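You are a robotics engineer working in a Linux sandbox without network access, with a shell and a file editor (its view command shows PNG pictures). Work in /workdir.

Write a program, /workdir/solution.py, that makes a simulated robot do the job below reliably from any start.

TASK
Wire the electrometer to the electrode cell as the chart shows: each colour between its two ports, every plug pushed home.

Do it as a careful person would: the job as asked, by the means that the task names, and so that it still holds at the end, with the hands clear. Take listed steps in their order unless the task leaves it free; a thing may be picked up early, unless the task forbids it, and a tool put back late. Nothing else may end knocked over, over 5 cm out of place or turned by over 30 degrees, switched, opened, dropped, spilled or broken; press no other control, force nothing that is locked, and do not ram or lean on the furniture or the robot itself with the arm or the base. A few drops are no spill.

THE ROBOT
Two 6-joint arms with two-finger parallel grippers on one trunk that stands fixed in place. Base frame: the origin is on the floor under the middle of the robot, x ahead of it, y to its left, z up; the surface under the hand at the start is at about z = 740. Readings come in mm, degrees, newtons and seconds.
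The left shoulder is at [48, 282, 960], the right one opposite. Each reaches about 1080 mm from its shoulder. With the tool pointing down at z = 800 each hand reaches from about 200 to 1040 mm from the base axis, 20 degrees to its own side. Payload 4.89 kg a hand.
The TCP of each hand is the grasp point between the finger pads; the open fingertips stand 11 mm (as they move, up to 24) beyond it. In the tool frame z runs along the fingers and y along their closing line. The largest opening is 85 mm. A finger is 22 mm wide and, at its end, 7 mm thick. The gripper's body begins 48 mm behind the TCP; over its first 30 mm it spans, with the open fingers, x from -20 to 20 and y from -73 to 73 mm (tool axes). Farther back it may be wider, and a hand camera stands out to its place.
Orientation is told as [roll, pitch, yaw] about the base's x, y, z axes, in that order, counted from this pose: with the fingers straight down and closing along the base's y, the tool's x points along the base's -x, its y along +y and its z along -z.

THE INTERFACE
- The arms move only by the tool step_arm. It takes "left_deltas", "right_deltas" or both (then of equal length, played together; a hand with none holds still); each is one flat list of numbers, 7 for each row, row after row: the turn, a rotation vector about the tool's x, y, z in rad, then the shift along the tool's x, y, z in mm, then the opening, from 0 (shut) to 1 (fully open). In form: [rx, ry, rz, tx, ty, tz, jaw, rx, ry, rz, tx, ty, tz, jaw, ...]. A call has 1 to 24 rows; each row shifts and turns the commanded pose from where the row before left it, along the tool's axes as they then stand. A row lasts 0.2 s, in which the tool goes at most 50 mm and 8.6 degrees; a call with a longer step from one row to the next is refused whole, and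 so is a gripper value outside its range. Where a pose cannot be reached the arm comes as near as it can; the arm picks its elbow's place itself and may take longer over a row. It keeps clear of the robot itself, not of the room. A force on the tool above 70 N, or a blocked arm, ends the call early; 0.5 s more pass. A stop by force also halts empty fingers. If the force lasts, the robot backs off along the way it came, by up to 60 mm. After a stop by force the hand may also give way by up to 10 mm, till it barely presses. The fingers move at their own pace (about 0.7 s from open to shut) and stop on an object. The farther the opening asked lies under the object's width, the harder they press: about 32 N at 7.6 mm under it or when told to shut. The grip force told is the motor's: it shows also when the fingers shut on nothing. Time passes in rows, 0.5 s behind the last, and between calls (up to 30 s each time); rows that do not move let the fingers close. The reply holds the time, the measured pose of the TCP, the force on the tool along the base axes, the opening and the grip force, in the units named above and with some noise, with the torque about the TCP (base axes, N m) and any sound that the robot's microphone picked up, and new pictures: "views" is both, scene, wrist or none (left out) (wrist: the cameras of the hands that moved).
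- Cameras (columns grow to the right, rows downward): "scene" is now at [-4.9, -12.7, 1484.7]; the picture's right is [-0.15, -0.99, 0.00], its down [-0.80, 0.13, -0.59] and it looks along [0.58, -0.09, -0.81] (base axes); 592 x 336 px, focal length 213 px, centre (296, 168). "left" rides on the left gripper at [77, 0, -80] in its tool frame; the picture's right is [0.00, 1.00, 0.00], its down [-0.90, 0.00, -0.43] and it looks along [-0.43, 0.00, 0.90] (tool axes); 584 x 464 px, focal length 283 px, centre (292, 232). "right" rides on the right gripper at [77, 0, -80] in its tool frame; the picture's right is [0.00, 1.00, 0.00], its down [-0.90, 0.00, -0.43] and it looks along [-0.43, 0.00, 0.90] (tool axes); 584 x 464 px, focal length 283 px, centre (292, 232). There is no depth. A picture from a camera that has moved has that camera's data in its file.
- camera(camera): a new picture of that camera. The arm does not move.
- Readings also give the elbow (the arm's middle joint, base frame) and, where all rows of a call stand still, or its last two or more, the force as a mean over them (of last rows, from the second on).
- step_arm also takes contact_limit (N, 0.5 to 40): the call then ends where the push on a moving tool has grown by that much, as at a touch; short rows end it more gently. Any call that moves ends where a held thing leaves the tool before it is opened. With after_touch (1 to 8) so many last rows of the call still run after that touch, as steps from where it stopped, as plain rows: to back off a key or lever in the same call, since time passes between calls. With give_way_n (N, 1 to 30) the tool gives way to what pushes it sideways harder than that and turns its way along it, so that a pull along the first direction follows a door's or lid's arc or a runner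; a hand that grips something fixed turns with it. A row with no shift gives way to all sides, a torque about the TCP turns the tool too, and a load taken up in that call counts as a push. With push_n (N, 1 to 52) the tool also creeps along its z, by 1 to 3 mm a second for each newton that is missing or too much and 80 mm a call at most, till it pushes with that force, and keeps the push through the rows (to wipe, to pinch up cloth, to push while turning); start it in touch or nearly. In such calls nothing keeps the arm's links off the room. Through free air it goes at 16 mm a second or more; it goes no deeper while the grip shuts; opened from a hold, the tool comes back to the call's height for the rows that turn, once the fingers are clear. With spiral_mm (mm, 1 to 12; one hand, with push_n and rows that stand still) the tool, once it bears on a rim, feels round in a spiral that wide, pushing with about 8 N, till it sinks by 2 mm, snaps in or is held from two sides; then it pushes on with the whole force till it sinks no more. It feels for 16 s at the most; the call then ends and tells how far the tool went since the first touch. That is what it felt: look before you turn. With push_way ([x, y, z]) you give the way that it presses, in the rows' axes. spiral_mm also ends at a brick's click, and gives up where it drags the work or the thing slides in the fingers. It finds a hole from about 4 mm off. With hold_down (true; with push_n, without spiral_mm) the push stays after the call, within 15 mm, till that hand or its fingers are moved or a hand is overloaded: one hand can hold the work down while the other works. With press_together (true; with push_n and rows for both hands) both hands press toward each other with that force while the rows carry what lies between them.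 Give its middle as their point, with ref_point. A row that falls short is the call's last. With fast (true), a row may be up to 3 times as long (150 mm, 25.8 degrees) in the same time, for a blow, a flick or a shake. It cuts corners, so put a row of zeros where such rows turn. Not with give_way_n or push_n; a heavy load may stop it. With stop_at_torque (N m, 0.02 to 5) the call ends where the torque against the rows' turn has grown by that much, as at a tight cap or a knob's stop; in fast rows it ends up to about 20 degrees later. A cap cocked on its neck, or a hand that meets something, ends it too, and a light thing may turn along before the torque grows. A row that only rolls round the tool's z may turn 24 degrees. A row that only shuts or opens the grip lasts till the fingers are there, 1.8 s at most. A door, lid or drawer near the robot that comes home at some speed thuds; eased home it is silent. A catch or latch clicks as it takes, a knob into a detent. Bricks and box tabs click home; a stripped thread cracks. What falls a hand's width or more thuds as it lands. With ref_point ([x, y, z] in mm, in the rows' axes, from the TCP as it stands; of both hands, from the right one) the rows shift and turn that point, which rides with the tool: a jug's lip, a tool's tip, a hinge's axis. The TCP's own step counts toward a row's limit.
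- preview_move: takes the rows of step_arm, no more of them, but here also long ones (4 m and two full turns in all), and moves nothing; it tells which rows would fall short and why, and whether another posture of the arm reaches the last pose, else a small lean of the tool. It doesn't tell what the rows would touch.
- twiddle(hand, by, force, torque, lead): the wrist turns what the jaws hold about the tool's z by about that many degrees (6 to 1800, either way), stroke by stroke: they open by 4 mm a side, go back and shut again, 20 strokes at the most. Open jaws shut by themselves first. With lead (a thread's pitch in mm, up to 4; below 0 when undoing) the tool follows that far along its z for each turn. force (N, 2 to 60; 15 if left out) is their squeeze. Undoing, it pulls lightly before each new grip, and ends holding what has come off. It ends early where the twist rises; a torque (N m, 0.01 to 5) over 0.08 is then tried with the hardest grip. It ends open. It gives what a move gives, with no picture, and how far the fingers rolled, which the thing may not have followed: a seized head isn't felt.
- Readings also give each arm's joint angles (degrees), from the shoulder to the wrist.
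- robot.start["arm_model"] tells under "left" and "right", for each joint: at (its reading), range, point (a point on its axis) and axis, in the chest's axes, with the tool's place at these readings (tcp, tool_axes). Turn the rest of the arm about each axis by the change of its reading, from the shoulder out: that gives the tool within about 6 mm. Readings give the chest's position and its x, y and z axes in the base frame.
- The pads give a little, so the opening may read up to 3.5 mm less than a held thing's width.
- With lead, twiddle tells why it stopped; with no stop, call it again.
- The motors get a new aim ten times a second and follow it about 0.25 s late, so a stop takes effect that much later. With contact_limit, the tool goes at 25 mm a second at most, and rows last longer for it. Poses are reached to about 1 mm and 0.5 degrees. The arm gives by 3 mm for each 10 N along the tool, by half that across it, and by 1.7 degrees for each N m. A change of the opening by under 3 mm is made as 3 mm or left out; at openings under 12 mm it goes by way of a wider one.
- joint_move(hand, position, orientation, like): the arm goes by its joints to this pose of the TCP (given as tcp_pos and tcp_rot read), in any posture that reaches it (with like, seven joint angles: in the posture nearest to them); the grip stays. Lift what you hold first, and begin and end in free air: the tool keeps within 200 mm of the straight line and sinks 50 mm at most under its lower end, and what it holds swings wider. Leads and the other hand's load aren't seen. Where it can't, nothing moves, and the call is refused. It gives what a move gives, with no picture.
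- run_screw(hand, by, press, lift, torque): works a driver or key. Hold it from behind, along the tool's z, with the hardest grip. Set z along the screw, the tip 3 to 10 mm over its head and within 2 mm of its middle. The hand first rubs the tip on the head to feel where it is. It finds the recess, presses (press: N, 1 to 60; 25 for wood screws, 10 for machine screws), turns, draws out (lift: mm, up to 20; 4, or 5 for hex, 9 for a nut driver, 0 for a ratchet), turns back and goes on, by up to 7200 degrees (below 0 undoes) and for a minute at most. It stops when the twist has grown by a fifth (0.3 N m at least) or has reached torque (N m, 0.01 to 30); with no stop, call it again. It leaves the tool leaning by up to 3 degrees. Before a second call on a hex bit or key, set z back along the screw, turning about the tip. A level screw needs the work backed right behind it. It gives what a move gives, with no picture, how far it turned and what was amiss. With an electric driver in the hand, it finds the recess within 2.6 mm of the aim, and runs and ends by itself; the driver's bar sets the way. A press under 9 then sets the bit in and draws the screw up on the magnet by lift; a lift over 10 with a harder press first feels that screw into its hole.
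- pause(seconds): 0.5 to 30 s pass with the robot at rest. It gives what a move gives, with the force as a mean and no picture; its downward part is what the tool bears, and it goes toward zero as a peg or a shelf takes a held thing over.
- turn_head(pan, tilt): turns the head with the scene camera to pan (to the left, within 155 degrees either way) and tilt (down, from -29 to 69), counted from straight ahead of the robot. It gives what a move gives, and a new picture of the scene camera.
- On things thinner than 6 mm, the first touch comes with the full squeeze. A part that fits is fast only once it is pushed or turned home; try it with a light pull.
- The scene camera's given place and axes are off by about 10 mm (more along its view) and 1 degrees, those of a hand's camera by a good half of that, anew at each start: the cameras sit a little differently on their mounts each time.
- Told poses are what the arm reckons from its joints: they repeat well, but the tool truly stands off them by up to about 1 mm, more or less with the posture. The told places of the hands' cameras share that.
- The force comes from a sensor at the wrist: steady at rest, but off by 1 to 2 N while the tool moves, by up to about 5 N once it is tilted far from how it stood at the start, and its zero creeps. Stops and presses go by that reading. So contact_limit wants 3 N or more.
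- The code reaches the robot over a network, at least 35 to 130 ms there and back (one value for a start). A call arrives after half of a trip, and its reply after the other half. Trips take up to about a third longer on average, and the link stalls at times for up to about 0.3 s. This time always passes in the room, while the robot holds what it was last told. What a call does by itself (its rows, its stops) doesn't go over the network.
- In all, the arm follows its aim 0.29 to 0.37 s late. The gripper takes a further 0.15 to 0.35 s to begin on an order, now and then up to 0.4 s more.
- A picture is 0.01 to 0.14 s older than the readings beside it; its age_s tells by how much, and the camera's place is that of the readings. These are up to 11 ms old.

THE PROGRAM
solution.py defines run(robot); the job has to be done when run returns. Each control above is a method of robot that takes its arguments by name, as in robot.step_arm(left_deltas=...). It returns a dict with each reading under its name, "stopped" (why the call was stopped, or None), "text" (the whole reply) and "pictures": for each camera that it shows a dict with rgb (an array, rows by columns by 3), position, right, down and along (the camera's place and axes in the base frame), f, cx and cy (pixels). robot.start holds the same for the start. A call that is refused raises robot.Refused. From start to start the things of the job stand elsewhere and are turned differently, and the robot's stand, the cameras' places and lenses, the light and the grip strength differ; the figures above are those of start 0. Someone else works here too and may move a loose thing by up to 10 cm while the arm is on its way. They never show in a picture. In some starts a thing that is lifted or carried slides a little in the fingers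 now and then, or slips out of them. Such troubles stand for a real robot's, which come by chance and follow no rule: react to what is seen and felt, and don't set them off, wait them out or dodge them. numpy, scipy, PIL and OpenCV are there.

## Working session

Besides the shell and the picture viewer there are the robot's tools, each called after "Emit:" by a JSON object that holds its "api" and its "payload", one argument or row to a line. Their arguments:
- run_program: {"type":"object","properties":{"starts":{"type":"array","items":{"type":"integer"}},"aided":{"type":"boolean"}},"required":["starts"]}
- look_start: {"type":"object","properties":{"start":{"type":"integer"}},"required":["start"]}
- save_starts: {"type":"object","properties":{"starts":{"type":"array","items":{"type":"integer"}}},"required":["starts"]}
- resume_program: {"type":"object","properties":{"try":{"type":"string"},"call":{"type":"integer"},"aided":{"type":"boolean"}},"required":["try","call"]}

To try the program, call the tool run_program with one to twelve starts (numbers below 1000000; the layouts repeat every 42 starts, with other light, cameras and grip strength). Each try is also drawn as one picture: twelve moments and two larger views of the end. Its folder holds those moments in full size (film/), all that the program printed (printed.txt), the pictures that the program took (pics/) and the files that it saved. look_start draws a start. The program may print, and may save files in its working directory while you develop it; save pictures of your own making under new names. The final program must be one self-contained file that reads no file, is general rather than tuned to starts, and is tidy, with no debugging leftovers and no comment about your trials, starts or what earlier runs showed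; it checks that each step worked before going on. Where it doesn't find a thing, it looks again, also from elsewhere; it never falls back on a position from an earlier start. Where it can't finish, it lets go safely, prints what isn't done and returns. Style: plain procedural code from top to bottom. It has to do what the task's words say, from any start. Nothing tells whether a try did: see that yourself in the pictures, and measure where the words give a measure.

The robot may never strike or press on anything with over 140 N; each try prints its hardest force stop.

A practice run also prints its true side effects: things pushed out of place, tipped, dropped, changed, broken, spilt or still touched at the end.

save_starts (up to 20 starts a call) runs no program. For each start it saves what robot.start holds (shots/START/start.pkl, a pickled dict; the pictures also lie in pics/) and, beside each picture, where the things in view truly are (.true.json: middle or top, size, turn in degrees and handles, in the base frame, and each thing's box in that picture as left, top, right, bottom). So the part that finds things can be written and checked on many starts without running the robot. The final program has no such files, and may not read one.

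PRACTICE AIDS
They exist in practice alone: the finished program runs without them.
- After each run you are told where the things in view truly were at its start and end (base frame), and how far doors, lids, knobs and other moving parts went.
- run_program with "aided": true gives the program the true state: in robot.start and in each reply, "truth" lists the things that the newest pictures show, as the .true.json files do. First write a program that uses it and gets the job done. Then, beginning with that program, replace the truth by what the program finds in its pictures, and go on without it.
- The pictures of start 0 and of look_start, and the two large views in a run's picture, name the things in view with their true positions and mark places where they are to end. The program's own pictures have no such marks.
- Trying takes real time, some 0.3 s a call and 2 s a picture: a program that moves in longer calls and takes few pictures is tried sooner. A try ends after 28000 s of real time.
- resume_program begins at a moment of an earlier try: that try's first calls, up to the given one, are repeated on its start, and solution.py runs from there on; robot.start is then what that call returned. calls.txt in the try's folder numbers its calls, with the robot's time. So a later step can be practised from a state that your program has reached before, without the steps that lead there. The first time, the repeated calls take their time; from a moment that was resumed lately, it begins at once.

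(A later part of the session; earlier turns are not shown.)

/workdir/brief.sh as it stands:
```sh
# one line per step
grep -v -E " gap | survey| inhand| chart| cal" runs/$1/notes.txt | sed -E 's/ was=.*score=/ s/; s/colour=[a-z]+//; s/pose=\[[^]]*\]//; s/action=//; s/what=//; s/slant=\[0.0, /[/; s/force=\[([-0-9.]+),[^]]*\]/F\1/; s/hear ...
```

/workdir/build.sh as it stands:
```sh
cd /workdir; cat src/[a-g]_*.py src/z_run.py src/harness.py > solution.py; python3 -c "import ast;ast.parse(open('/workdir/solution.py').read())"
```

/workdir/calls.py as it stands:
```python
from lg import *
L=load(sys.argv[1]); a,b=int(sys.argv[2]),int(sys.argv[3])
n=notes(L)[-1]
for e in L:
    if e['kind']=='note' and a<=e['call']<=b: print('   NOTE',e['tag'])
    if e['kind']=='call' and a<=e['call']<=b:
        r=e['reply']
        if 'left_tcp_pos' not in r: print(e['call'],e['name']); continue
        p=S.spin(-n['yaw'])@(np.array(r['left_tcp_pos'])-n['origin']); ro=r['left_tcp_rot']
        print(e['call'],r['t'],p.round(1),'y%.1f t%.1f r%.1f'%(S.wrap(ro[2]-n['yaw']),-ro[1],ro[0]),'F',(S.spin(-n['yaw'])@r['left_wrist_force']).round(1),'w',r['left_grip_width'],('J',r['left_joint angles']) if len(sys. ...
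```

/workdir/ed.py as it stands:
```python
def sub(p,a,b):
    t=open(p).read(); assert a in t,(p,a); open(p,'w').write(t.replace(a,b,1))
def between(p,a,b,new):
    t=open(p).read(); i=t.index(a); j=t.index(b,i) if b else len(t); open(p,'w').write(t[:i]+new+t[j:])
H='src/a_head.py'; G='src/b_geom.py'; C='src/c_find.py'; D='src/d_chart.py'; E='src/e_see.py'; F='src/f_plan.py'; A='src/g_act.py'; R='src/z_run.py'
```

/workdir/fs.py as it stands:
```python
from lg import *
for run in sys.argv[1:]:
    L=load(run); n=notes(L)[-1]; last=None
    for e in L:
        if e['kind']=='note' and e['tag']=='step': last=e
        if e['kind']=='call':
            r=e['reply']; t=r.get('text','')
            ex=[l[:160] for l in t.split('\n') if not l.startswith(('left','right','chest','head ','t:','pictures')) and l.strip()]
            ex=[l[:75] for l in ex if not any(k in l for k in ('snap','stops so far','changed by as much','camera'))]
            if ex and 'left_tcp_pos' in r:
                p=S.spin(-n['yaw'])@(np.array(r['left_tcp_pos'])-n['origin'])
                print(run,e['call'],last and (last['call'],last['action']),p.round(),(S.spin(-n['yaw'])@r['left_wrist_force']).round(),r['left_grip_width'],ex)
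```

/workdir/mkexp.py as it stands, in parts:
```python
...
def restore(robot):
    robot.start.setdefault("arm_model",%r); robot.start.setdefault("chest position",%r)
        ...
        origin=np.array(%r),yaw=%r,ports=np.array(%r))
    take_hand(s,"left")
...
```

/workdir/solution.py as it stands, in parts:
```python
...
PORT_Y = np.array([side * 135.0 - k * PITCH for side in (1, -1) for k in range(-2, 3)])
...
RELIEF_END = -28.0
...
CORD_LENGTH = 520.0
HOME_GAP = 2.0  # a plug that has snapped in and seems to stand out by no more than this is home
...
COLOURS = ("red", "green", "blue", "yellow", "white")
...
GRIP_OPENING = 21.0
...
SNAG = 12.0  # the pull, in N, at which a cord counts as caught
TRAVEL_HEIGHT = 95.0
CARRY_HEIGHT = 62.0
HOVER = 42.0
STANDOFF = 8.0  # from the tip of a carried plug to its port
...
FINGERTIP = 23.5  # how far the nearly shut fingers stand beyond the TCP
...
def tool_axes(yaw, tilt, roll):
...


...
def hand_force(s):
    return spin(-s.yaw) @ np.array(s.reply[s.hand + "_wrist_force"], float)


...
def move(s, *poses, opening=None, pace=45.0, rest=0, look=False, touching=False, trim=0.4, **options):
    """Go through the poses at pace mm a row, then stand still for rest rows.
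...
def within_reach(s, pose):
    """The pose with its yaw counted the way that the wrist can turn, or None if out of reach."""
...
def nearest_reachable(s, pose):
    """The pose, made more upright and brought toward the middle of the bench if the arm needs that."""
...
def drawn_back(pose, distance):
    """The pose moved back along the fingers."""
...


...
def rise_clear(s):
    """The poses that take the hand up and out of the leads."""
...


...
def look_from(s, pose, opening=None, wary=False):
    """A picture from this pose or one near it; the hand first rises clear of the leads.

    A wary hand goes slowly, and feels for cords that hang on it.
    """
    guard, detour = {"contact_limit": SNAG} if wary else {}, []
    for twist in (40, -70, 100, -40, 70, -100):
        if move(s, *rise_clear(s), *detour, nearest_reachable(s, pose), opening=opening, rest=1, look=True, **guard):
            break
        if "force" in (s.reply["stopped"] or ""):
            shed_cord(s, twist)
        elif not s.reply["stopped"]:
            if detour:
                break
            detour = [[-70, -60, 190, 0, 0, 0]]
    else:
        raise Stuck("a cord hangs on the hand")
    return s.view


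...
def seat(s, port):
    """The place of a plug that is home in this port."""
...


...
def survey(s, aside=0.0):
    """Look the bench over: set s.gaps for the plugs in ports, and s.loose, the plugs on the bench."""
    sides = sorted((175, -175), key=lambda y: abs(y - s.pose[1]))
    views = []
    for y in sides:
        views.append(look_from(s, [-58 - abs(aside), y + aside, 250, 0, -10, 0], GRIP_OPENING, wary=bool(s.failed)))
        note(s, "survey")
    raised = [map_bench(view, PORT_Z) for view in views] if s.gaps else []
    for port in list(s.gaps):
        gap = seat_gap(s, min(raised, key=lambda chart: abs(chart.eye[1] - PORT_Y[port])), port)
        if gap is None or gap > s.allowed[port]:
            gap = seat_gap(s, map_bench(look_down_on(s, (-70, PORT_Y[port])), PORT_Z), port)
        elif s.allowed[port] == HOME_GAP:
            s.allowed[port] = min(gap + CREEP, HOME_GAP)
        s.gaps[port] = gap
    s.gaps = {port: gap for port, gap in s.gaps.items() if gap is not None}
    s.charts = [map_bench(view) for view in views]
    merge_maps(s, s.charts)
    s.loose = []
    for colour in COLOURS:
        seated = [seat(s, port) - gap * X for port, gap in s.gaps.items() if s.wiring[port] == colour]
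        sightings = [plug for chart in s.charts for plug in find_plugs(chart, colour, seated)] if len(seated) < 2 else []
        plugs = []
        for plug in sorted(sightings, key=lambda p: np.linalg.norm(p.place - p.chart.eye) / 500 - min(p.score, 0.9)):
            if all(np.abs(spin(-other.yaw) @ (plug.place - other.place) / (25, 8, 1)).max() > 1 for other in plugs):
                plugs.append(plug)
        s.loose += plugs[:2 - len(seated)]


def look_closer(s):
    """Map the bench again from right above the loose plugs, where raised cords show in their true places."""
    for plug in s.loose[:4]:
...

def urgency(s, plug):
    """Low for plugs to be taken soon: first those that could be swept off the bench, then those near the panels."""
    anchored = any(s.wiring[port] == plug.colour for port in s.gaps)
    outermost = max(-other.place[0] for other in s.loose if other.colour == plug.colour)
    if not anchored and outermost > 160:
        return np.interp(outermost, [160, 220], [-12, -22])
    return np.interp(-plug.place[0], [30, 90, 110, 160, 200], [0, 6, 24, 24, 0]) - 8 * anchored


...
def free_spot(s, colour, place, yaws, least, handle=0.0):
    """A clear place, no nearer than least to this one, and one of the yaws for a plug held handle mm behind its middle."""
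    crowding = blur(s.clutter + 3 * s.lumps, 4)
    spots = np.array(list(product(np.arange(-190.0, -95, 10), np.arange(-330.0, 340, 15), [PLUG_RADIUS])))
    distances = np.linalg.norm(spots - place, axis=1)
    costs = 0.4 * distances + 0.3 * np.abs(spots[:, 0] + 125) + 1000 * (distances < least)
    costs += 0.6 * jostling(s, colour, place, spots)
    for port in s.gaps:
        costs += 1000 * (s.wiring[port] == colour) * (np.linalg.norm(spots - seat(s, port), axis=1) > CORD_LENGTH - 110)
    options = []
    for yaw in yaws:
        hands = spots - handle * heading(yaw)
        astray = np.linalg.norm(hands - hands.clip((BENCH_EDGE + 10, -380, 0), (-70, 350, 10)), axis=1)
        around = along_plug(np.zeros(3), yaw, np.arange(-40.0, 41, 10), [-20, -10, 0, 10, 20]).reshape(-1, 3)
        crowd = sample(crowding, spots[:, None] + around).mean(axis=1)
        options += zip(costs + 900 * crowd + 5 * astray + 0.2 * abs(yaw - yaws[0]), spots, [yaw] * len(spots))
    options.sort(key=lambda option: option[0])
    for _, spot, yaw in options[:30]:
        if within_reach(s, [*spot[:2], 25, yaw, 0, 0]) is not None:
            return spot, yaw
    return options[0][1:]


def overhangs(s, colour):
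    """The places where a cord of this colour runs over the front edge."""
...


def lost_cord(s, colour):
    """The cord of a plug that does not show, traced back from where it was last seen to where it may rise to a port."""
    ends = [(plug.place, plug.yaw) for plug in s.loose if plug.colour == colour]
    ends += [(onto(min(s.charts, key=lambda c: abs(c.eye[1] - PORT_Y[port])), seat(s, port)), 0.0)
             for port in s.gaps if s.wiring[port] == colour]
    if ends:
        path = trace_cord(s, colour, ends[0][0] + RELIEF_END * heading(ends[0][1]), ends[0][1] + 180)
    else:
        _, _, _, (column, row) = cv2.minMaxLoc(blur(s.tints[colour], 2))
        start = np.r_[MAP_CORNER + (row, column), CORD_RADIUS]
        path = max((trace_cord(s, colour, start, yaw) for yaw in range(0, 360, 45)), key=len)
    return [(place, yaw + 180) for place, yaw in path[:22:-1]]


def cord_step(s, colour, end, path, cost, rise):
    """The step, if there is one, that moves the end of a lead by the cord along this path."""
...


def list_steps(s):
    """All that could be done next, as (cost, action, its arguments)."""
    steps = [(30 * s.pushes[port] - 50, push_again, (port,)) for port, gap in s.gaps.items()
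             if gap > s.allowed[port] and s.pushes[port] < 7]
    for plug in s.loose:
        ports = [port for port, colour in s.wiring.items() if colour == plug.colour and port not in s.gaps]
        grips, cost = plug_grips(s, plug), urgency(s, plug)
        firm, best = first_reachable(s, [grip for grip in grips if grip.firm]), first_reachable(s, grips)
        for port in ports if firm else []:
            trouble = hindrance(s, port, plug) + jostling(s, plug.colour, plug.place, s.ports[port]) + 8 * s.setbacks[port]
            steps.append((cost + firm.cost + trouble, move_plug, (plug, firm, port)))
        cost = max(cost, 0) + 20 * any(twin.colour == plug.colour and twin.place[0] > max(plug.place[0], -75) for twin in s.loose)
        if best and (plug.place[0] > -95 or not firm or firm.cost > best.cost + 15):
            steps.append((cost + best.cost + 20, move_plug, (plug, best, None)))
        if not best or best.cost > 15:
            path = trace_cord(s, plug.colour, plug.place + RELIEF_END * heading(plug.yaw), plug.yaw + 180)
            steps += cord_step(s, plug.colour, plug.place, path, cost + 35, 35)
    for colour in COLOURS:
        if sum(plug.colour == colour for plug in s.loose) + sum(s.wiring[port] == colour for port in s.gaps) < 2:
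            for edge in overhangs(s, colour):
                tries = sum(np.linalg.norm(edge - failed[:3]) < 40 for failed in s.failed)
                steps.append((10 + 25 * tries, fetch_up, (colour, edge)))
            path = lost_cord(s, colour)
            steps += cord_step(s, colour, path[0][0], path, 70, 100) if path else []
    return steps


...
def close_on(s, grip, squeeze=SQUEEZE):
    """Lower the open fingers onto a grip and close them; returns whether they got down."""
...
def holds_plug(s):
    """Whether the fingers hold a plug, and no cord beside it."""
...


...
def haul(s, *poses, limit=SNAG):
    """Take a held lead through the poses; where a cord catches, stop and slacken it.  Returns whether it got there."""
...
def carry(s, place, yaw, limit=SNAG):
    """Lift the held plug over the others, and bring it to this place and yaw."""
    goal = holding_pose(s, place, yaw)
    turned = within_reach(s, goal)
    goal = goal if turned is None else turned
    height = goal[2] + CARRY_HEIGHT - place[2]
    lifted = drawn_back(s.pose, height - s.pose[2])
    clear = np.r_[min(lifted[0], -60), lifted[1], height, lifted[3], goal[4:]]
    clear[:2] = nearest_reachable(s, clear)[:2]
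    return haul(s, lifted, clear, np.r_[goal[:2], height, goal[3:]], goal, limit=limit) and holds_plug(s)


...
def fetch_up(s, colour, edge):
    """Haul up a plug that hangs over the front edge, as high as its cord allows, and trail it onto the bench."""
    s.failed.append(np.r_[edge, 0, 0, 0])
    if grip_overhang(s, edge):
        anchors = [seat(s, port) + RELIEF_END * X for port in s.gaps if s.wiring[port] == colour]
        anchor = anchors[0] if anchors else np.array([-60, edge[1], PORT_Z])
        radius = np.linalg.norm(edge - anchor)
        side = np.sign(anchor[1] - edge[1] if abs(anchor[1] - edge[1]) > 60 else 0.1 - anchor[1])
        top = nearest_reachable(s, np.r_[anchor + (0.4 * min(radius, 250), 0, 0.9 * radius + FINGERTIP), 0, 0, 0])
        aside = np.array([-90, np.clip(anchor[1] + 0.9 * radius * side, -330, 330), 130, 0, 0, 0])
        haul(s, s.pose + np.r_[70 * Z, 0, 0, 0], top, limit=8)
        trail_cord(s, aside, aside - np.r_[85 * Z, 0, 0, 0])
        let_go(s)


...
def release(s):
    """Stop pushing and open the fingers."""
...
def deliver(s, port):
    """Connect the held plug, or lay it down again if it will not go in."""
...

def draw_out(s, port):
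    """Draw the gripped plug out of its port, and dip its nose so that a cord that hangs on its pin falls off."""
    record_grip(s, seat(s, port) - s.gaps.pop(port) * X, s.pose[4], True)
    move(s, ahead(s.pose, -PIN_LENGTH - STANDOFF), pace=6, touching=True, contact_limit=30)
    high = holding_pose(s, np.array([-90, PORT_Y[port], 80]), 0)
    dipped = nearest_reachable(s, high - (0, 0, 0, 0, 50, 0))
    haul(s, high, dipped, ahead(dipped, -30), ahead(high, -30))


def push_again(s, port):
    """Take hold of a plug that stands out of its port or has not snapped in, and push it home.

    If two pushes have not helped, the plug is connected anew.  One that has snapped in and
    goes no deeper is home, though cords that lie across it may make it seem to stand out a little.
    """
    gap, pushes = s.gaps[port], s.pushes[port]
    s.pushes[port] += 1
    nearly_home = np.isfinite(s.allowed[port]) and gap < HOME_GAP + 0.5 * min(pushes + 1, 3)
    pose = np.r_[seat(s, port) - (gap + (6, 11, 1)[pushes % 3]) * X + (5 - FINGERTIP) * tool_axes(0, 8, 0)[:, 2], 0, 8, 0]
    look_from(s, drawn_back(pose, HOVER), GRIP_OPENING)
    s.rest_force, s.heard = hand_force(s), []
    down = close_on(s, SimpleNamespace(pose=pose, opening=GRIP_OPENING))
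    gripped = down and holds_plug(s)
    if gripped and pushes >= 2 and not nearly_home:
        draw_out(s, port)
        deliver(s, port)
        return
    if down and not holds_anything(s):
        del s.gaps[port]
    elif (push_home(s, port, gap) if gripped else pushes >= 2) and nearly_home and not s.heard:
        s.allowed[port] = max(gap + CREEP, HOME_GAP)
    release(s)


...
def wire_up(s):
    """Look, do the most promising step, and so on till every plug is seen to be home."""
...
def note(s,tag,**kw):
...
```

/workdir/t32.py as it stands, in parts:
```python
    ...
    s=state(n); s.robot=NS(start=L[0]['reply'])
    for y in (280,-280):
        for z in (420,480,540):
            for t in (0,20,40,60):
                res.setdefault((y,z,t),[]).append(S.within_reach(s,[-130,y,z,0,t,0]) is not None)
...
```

```bash
cd /workdir && python3 - <<'E'
from ed import *
# approach low places along the fingers
sub(G,'''    """A picture from this pose or one near it; the hand first rises clear of the leads.

    A wary hand goes slowly, and feels for cords that hang on it.
    """
    guard, detour = {"contact_limit": SNAG} if wary else {}, []
    for twist in (40, -70, 100, -40, 70, -100):
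        if move(s, *rise_clear(s), *detour, nearest_reachable(s, pose), opening=opening, rest=1, look=True, **guard):
''','''    """A picture from this pose or one near it; the hand first rises clear of the leads, and comes down from above.

    A wary hand goes slowly, and feels for cords that hang on it.
    """
    guard, detour = {"contact_limit": SNAG} if wary else {}, []
    way_in = [drawn_back(pose, OVER_BOXES - pose[2]), pose] if pose[2] < TRAVEL_HEIGHT else [pose]
    way_in = [nearest_reachable(s, station) for station in way_in]
    for twist in (40, -70, 100, -40, 70, -100):
        if move(s, *rise_clear(s), *detour, *way_in, opening=opening, rest=1, look=True, **guard):
''')
sub(H,'TRAVEL_HEIGHT = 95.0\n','TRAVEL_HEIGHT = 95.0\nOVER_BOXES = 135.0\n')
sub(F,'''        cost = max(cost, 0) + 20 * any(twin.colour == plug.colour and twin.place[0] > max(plug.place[0], -75) for twin in s.loose)
''','''        cost = max(cost, 0) + 20 * any(twin.colour == plug.colour and twin.place[0] > max(plug.place[0], -75) for twin in s.loose)
        cost -= exposure(s, plug)
''')
sub(F,'''def urgency(s, plug):
    """Low for plugs to be taken soon: first those that could be swept off the bench, then those near the panels."""
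    anchored = any(s.wiring[port] == plug.colour for port in s.gaps)
''','''def filled_ports(s, colour):
    return [port for port in s.gaps if s.wiring[port] == colour]


def exposure(s, plug):
    """High for the last plug of a lead if it lies in the middle, where the next cords would bury it."""
    return len(filled_ports(s, plug.colour)) * np.interp(abs(plug.place[1]), [110, 200], [20, 0])


def urgency(s, plug):
    """Low for plugs to be taken soon: first those that could be swept off the bench, then those near the panels."""
    anchored = len(filled_ports(s, plug.colour))
''')
sub(F,'''    for port in s.gaps:
        costs += 1000 * (s.wiring[port] == colour) * (np.linalg.norm(spots - seat(s, port), axis=1) > CORD_LENGTH - 110)
''','''    for port in filled_ports(s, colour):
        costs += 1000 * (np.linalg.norm(spots - seat(s, port), axis=1) > CORD_LENGTH - 110)
''')
sub(F,'''             for port in s.gaps if s.wiring[port] == colour]
    if ends:''','''             for port in filled_ports(s, colour)]
    if ends:''')
between(F,'''    for colour in COLOURS:
        if sum(plug.colour''',None,'''    for colour in COLOURS:
        filled = filled_ports(s, colour)
        if len(filled) == 1:
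            steps.append((120 + 20 * tries_near(s, seat(s, filled[0])), lift_lead, filled))
        if sum(plug.colour == colour for plug in s.loose) + len(filled) < 2:
            steps += [(10 + 25 * tries_near(s, edge), fetch_up, (colour, edge)) for edge in overhangs(s, colour)]
            path = lost_cord(s, colour)
            steps += cord_step(s, colour, path[0][0], path, 70, 100) if path else []
    return steps


''')
sub(F,'''def list_steps(s):''','''def tries_near(s, place):
    return sum(np.linalg.norm(place - failed[:3]) < 30 for failed in s.failed)


def list_steps(s):''')
sub(A,'''        anchors = [seat(s, port) + RELIEF_END * X for port in s.gaps if s.wiring[port] == colour]''','''        anchors = [seat(s, port) + RELIEF_END * X for port in filled_ports(s, colour)]''')
sub(A,'''    lifted = drawn_back(s.pose, height - s.pose[2])
''','''    lifted = drawn_back(s.pose, max(height - s.pose[2], 0.0))
''')
sub(A,'''def draw_out(s, port):''','''def grip_seated(s, port):
    """Close the fingers on the plug in this port, each time at another place; returns whether they got down to it."""
    behind = s.gaps[port] + (6, 11, 1)[s.pushes[port] % 3]
    s.pushes[port] += 1
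    pose = np.r_[seat(s, port) - behind * X + (5 - FINGERTIP) * tool_axes(0, 8, 0)[:, 2], 0, 8, 0]
    look_from(s, drawn_back(pose, HOVER), GRIP_OPENING)
    s.rest_force, s.heard = hand_force(s), []
    return close_on(s, SimpleNamespace(pose=pose, opening=GRIP_OPENING))


def draw_out(s, port):''')
between(A,'''    gap, pushes = s.gaps[port], s.pushes[port]
''','''    gripped = down and''','''    gap, pushes = s.gaps[port], s.pushes[port]
    nearly_home = np.isfinite(s.allowed[port]) and gap < HOME_GAP + 0.5 * min(pushes + 1, 3)
    down = grip_seated(s, port)
''')
t=open(A).read().rstrip('\n')+'''


def lift_lead(s, port):
    """Free a plug that is buried or lost: draw out its twin, lift the lead by it, and lay the lead over the others."""
    s.failed.append(np.r_[seat(s, port), 0, 0, 0])
    if not (grip_seated(s, port) and holds_plug(s)):
        release(s)
        return
    draw_out(s, port)
    near = np.sign(PORT_Y[port])
    tops = [within_reach(s, [-130, 260 * side, height, 0, tilt, 0])
            for height, side, tilt in product((520, 460, 300), (near, -near), (s.held.tilt, 30))]
    top = next((top for top in tops if top is not None), s.pose)
    goal = max((other for other in s.wiring if s.wiring[other] == s.wiring[port]), key=lambda other: -top[1] * PORT_Y[other])
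    note(s, "lift", top=top, goal=goal)
    haul(s, top)
    haul(s, nearest_reachable(s, [-130, PORT_Y[goal], 150, 0, s.held.tilt, 0]))
    deliver(s, goal)


'''
open(A,'w').write(t)
E
sh build.sh; cat > body2.py <<'E'

def run(robot):
    s=restore(robot)
    s.failed=[np.zeros(6)]
    global ROUNDS
    ROUNDS=10
    try:
        wire_up(s)
        print('done')
    except Stuck as e: print('stuck',e)
E
python3 mkexp.py 022_start55 178 body2.py; grep -n "def restore" -A6 solution.py | cut -c1-150
```

```text
1412:def restore(robot):
1413-    robot.start.setdefault("arm_model",{'left': {'at': [3.6, 3.32, 0.0, 91.1, 94.4, 90.0, 3.62], 'range': [[-170.0, 170.0], [-95.0, 112.0], [0.0,
1414-    s=SimpleNamespace(robot=robot,reply=robot.start,mount=np.array([-0.7070642624627677, 2.0143359752892516, 6.553141455437555, 0.014893605633850
1415-        origin=np.array([751.2889916114402, -12.817482856564444, 739.2632287622747]),yaw=-44.97837356776071,ports=np.array([[0.04101742067805416,
1416-    take_hand(s,"left")
1417-    s.held=SimpleNamespace(offset=np.array([-5.700520675362797, -0.0, 20.514974836981395]),tilt=8.0); s.port=3
1418-    return s
```

Emit:
{"api": "resume_program", "payload": {
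  "try": "022_start55",
  "call": 178,
  "aided": true
}}

```text
start 55: the program ran to its end; ended at 1126 s after 52 calls; force stops 0; side effects: none; picture: runs/023_start55/film.png
truly, at the start (base frame, mm): red test lead middle [822.0, 336.0, 743.0]; red plug middle [734.0, 200.0, 746.0], turned -48.0 degrees; red plug middle [706.0, 223.0, 746.0], turned 152.0 degrees; white test lead middle [504.0, -127.0, 744.0]; white plug middle [620.0, -21.0, 747.0], turned 164.0 degrees; white plug middle [646.0, -43.0, 746.0], turned -50.0 degrees; blue test lead middle [799.0, 212.0, 743.0]; blue plug middle [903.0, 336.0, 746.0], turned 118.0 degrees; blue plug middle [927.0, 310.0, 746.0], turned -38.0 degrees; green test lead middle [557.0, -96.0, 744.0]; green plug middle [559.0, 67.0, 746.0], turned 0.0 degrees; green plug middle [596.0, 59.0, 746.0], turned -11.0 degrees; yellow test lead middle [861.0, 187.0, 743.0]; yellow plug middle [776.0, 49.0, 746.0], turned 156.0 degrees; yellow plug middle [747.0, 71.0, 746.0], turned 148.0 degrees
truly, at the end (base frame, mm): red test lead middle [661.0, 74.0, 754.0]; red plug middle [616.0, -129.0, 778.0], turned 42.0 degrees; red plug middle [867.0, 122.0, 778.0], turned -133.0 degrees; white test lead middle [656.0, 24.0, 759.0]; white plug middle [807.0, 62.0, 778.0], turned 45.0 degrees; white plug middle [586.0, -160.0, 778.0], turned 44.0 degrees; blue test lead middle [680.0, 100.0, 756.0]; blue plug middle [837.0, 92.0, 778.0], turned 38.0 degrees; blue plug middle [707.0, -38.0, 778.0], turned -131.0 degrees; green test lead middle [684.0, 119.0, 753.0]; green plug middle [898.0, 153.0, 778.0], turned 44.0 degrees; green plug middle [677.0, -68.0, 778.0], turned 45.0 degrees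; yellow test lead middle [704.0, 47.0, 755.0]; yellow plug middle [776.0, 31.0, 778.0], turned 42.0 degrees; yellow plug middle [646.0, -99.0, 778.0], turned 45.0 degrees; dial thermometer middle [1035.0, 307.0, 791.0], turned -135.0 degrees
done
real 418 cpu 14
```

```bash
cd /workdir && sh brief.sh 023_start55 260; python3 fs.py 023_start55; python3 steps.py 023_start55
```

```text
2 t861 lift_lead cost=120 (0) | lift top=[-130.0, -260.0, 520.0, -0.0, 8.0, 0.0] goal=0 | press F-2.4 | press F-3.2 | push gap=-0.39 F-11.5 (snap) | push gap=-1.66 F-17.8 (snap) |
19 t969 pull_cord c36 (green [-138.8, 27.3, 6.5] grip(c5 t0 r0 l-0) 35) | cord length=45.00 opening=12.00 | lay spot=[-180.0, -90.0, 6.5] turn=-59.40 |
28 t1020 move_plug c54 (green@[-177, 5]/34 grip(c49 t0 r0 l4) None) | hover s0.93 | grip c51 cv2.20 | lay spot=[-190.0, -75.0, 6.5] turn=21.60 |
37 t1069 move_plug c-5 (green@[-198, -75]/10 grip(c1 t8 r0 l0) 6) | hover s0.92 | grip c0 cv4.71 | press F-2.1 | press F-6.9 | push gap=2.15 F-19.9 () | push gap=-2.24 F-15.0 () | push gap=-4.78 F-19.7 (snap) |

023_start55 6 (2, 'lift_lead') [-50. 221.  56.] [ 1.  0. -0.] 12.9 ['heard: pop']
```

View /workdir/runs/023_start55/film.png

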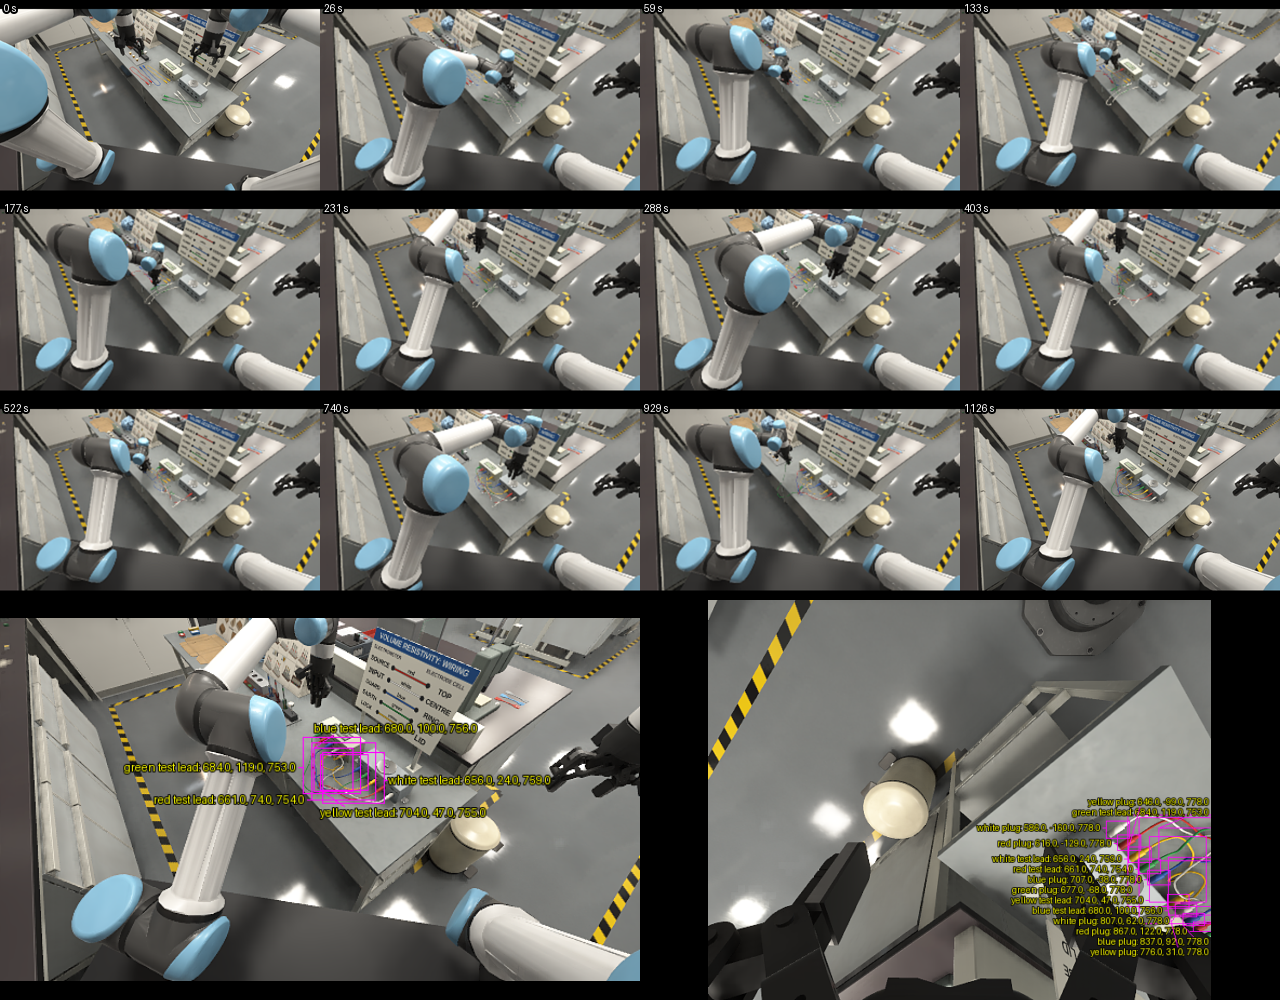

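View /workdir/v/a.png

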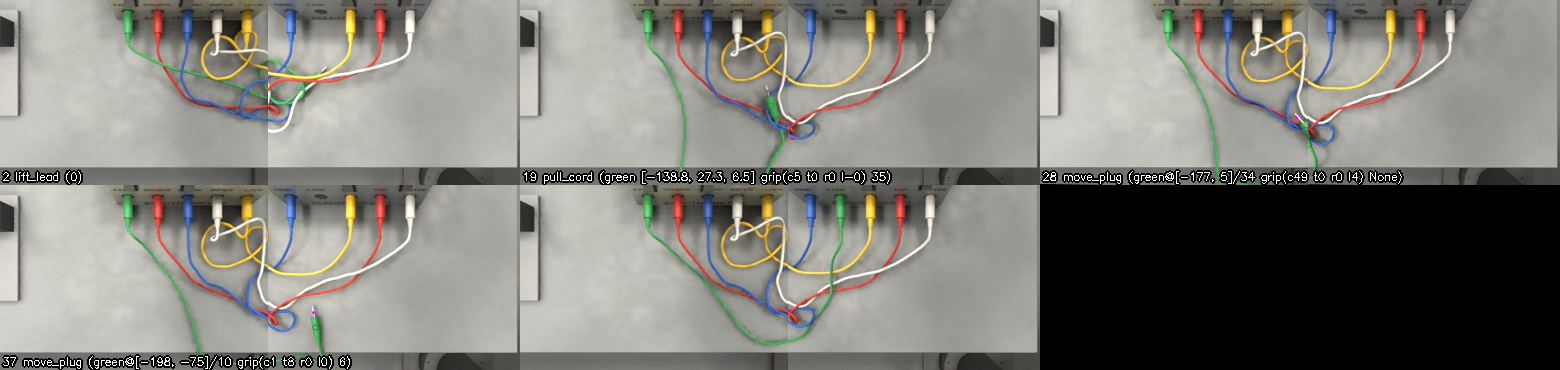

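```bash
cd /workdir && python3 calls.py 023_start55 3 19 | grep -v NOTE | cut -c1-200; sed -i 's/for y in (280,-280)/for y in (260,-260)/; s/for z in (420,480,540)/for z in (520,590)/; s/for t in (0,20,40,60)/for t in (8,30,50)/; s/^    print(r,s.origin.*$//' t32.py; sh build.sh; python3 t32.py
```

```text
3 864.9 [-31.5 221.2  98.1] y0.2 t7.8 r-0.1 F [ 0.6  0.6 -0.6] w 20.6  
4 867.5 [-24.7 220.4  56.3] y0.2 t7.9 r-0.1 F [0.1 0.8 0.5] w 20.6  
5 869.3 [-24.9 220.7  56.2] y0.2 t7.9 r-0.1 F [0.3 1.4 0.6] w 12.9  
6 871.0 [-50.3 220.8  56.3] y0.2 t7.9 r-0.1 F [ 0.8  0.5 -0.3] w 12.9  ['heard: pop']
7 877.5 [-128.3  220.3   98. ] y0.1 t7.9 r0.1 F [ 0.4 -0.9 -0.5] w 12.9  
8 904.0 [-129.8 -259.7  519.8] y-0.0 t7.9 r0.1 F [ 0.3  1.1 -1.3] w 12.9  
9 929.0 [-129.2  220.   149.3] y0.1 t7.9 r0.1 F [ 0.8 -0.8 -0.9] w 12.9  
10 936.8 [-50.  220.7  56.1] y0.1 t8.2 r-0.2 F [-0.4 -0.1 -0.6] w 12.9  
11 937.9 [-50.1 220.7  56.1] y0.1 t8.2 r-0.2 F [-0.4 -0.1 -0.7] w 12.9  
12 camera
13 939.8 [-37.3 221.1  55.6] y0.1 t7.7 r0.1 F [-2.8 -0.3 -0.5] w 12.9  
14 940.9 [-33.7 221.   55.7] y0.1 t7.7 r0.2 F [-3.6  1.6 -1.4] w 12.9  
15 942.2 [-24.2 221.4  55.9] y0.1 t7.3 r0.0 F [-11.9  -0.1   1.1] w 12.9  ['heard: snap']
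16 943.1 [-23.  221.1  55.8] y0.1 t6.9 r0.0 F [-18.2  -0.6   2. ] w 12.9  
17 944.6 [-23.8 220.3  55.6] y-0.0 t8.0 r0.2 F [ 0.   0.4 -0.7] w 20.6  
18 953.7 [-58.  174.2 249.6] y-0.0 t-9.9 r0.1 F [-0.1  0.3 -1.4] w 20.6  
19 968.6 [ -57.8 -175.5  249.3] y-0.0 t-9.9 r0.1 F [ 0.7  0.4 -0.5] w 20.6  

(260, 520, 8) 22 35 | (260, 520, 30) 28 35 | (260, 520, 50) 28 35 | (260, 590, 8) 12 35 | (260, 590, 30) 25 35 | (260, 590, 50) 26 35 | (-260, 520, 8) 35 35 | (-260, 520, 30) 35 35 | (-260, 520, 50) 35 35 | (-260, 590, 8) 30 35 | (-260, 590, 30) 31 35 | (-260, 590, 50) 31 35 | 
```

```bash
cd /workdir && python3 - <<'E'
from ed import *
sub(A,'within_reach(s, [-130, 260 * side, height, 0, tilt, 0])','within_reach(s, [-100, 260 * side, height, 0, tilt, 0])')
sub(A,'product((520, 460, 300), (near, -near)','product((590, 520, 460, 300), (near, -near)')
sub(A,'nearest_reachable(s, [-130, PORT_Y[goal], 150','nearest_reachable(s, [-100, PORT_Y[goal], 150')
E
sh build.sh; cp -r src v/src_024; python3 -m pyflakes solution.py 2>/dev/null | head
```

```text
(no output)
```

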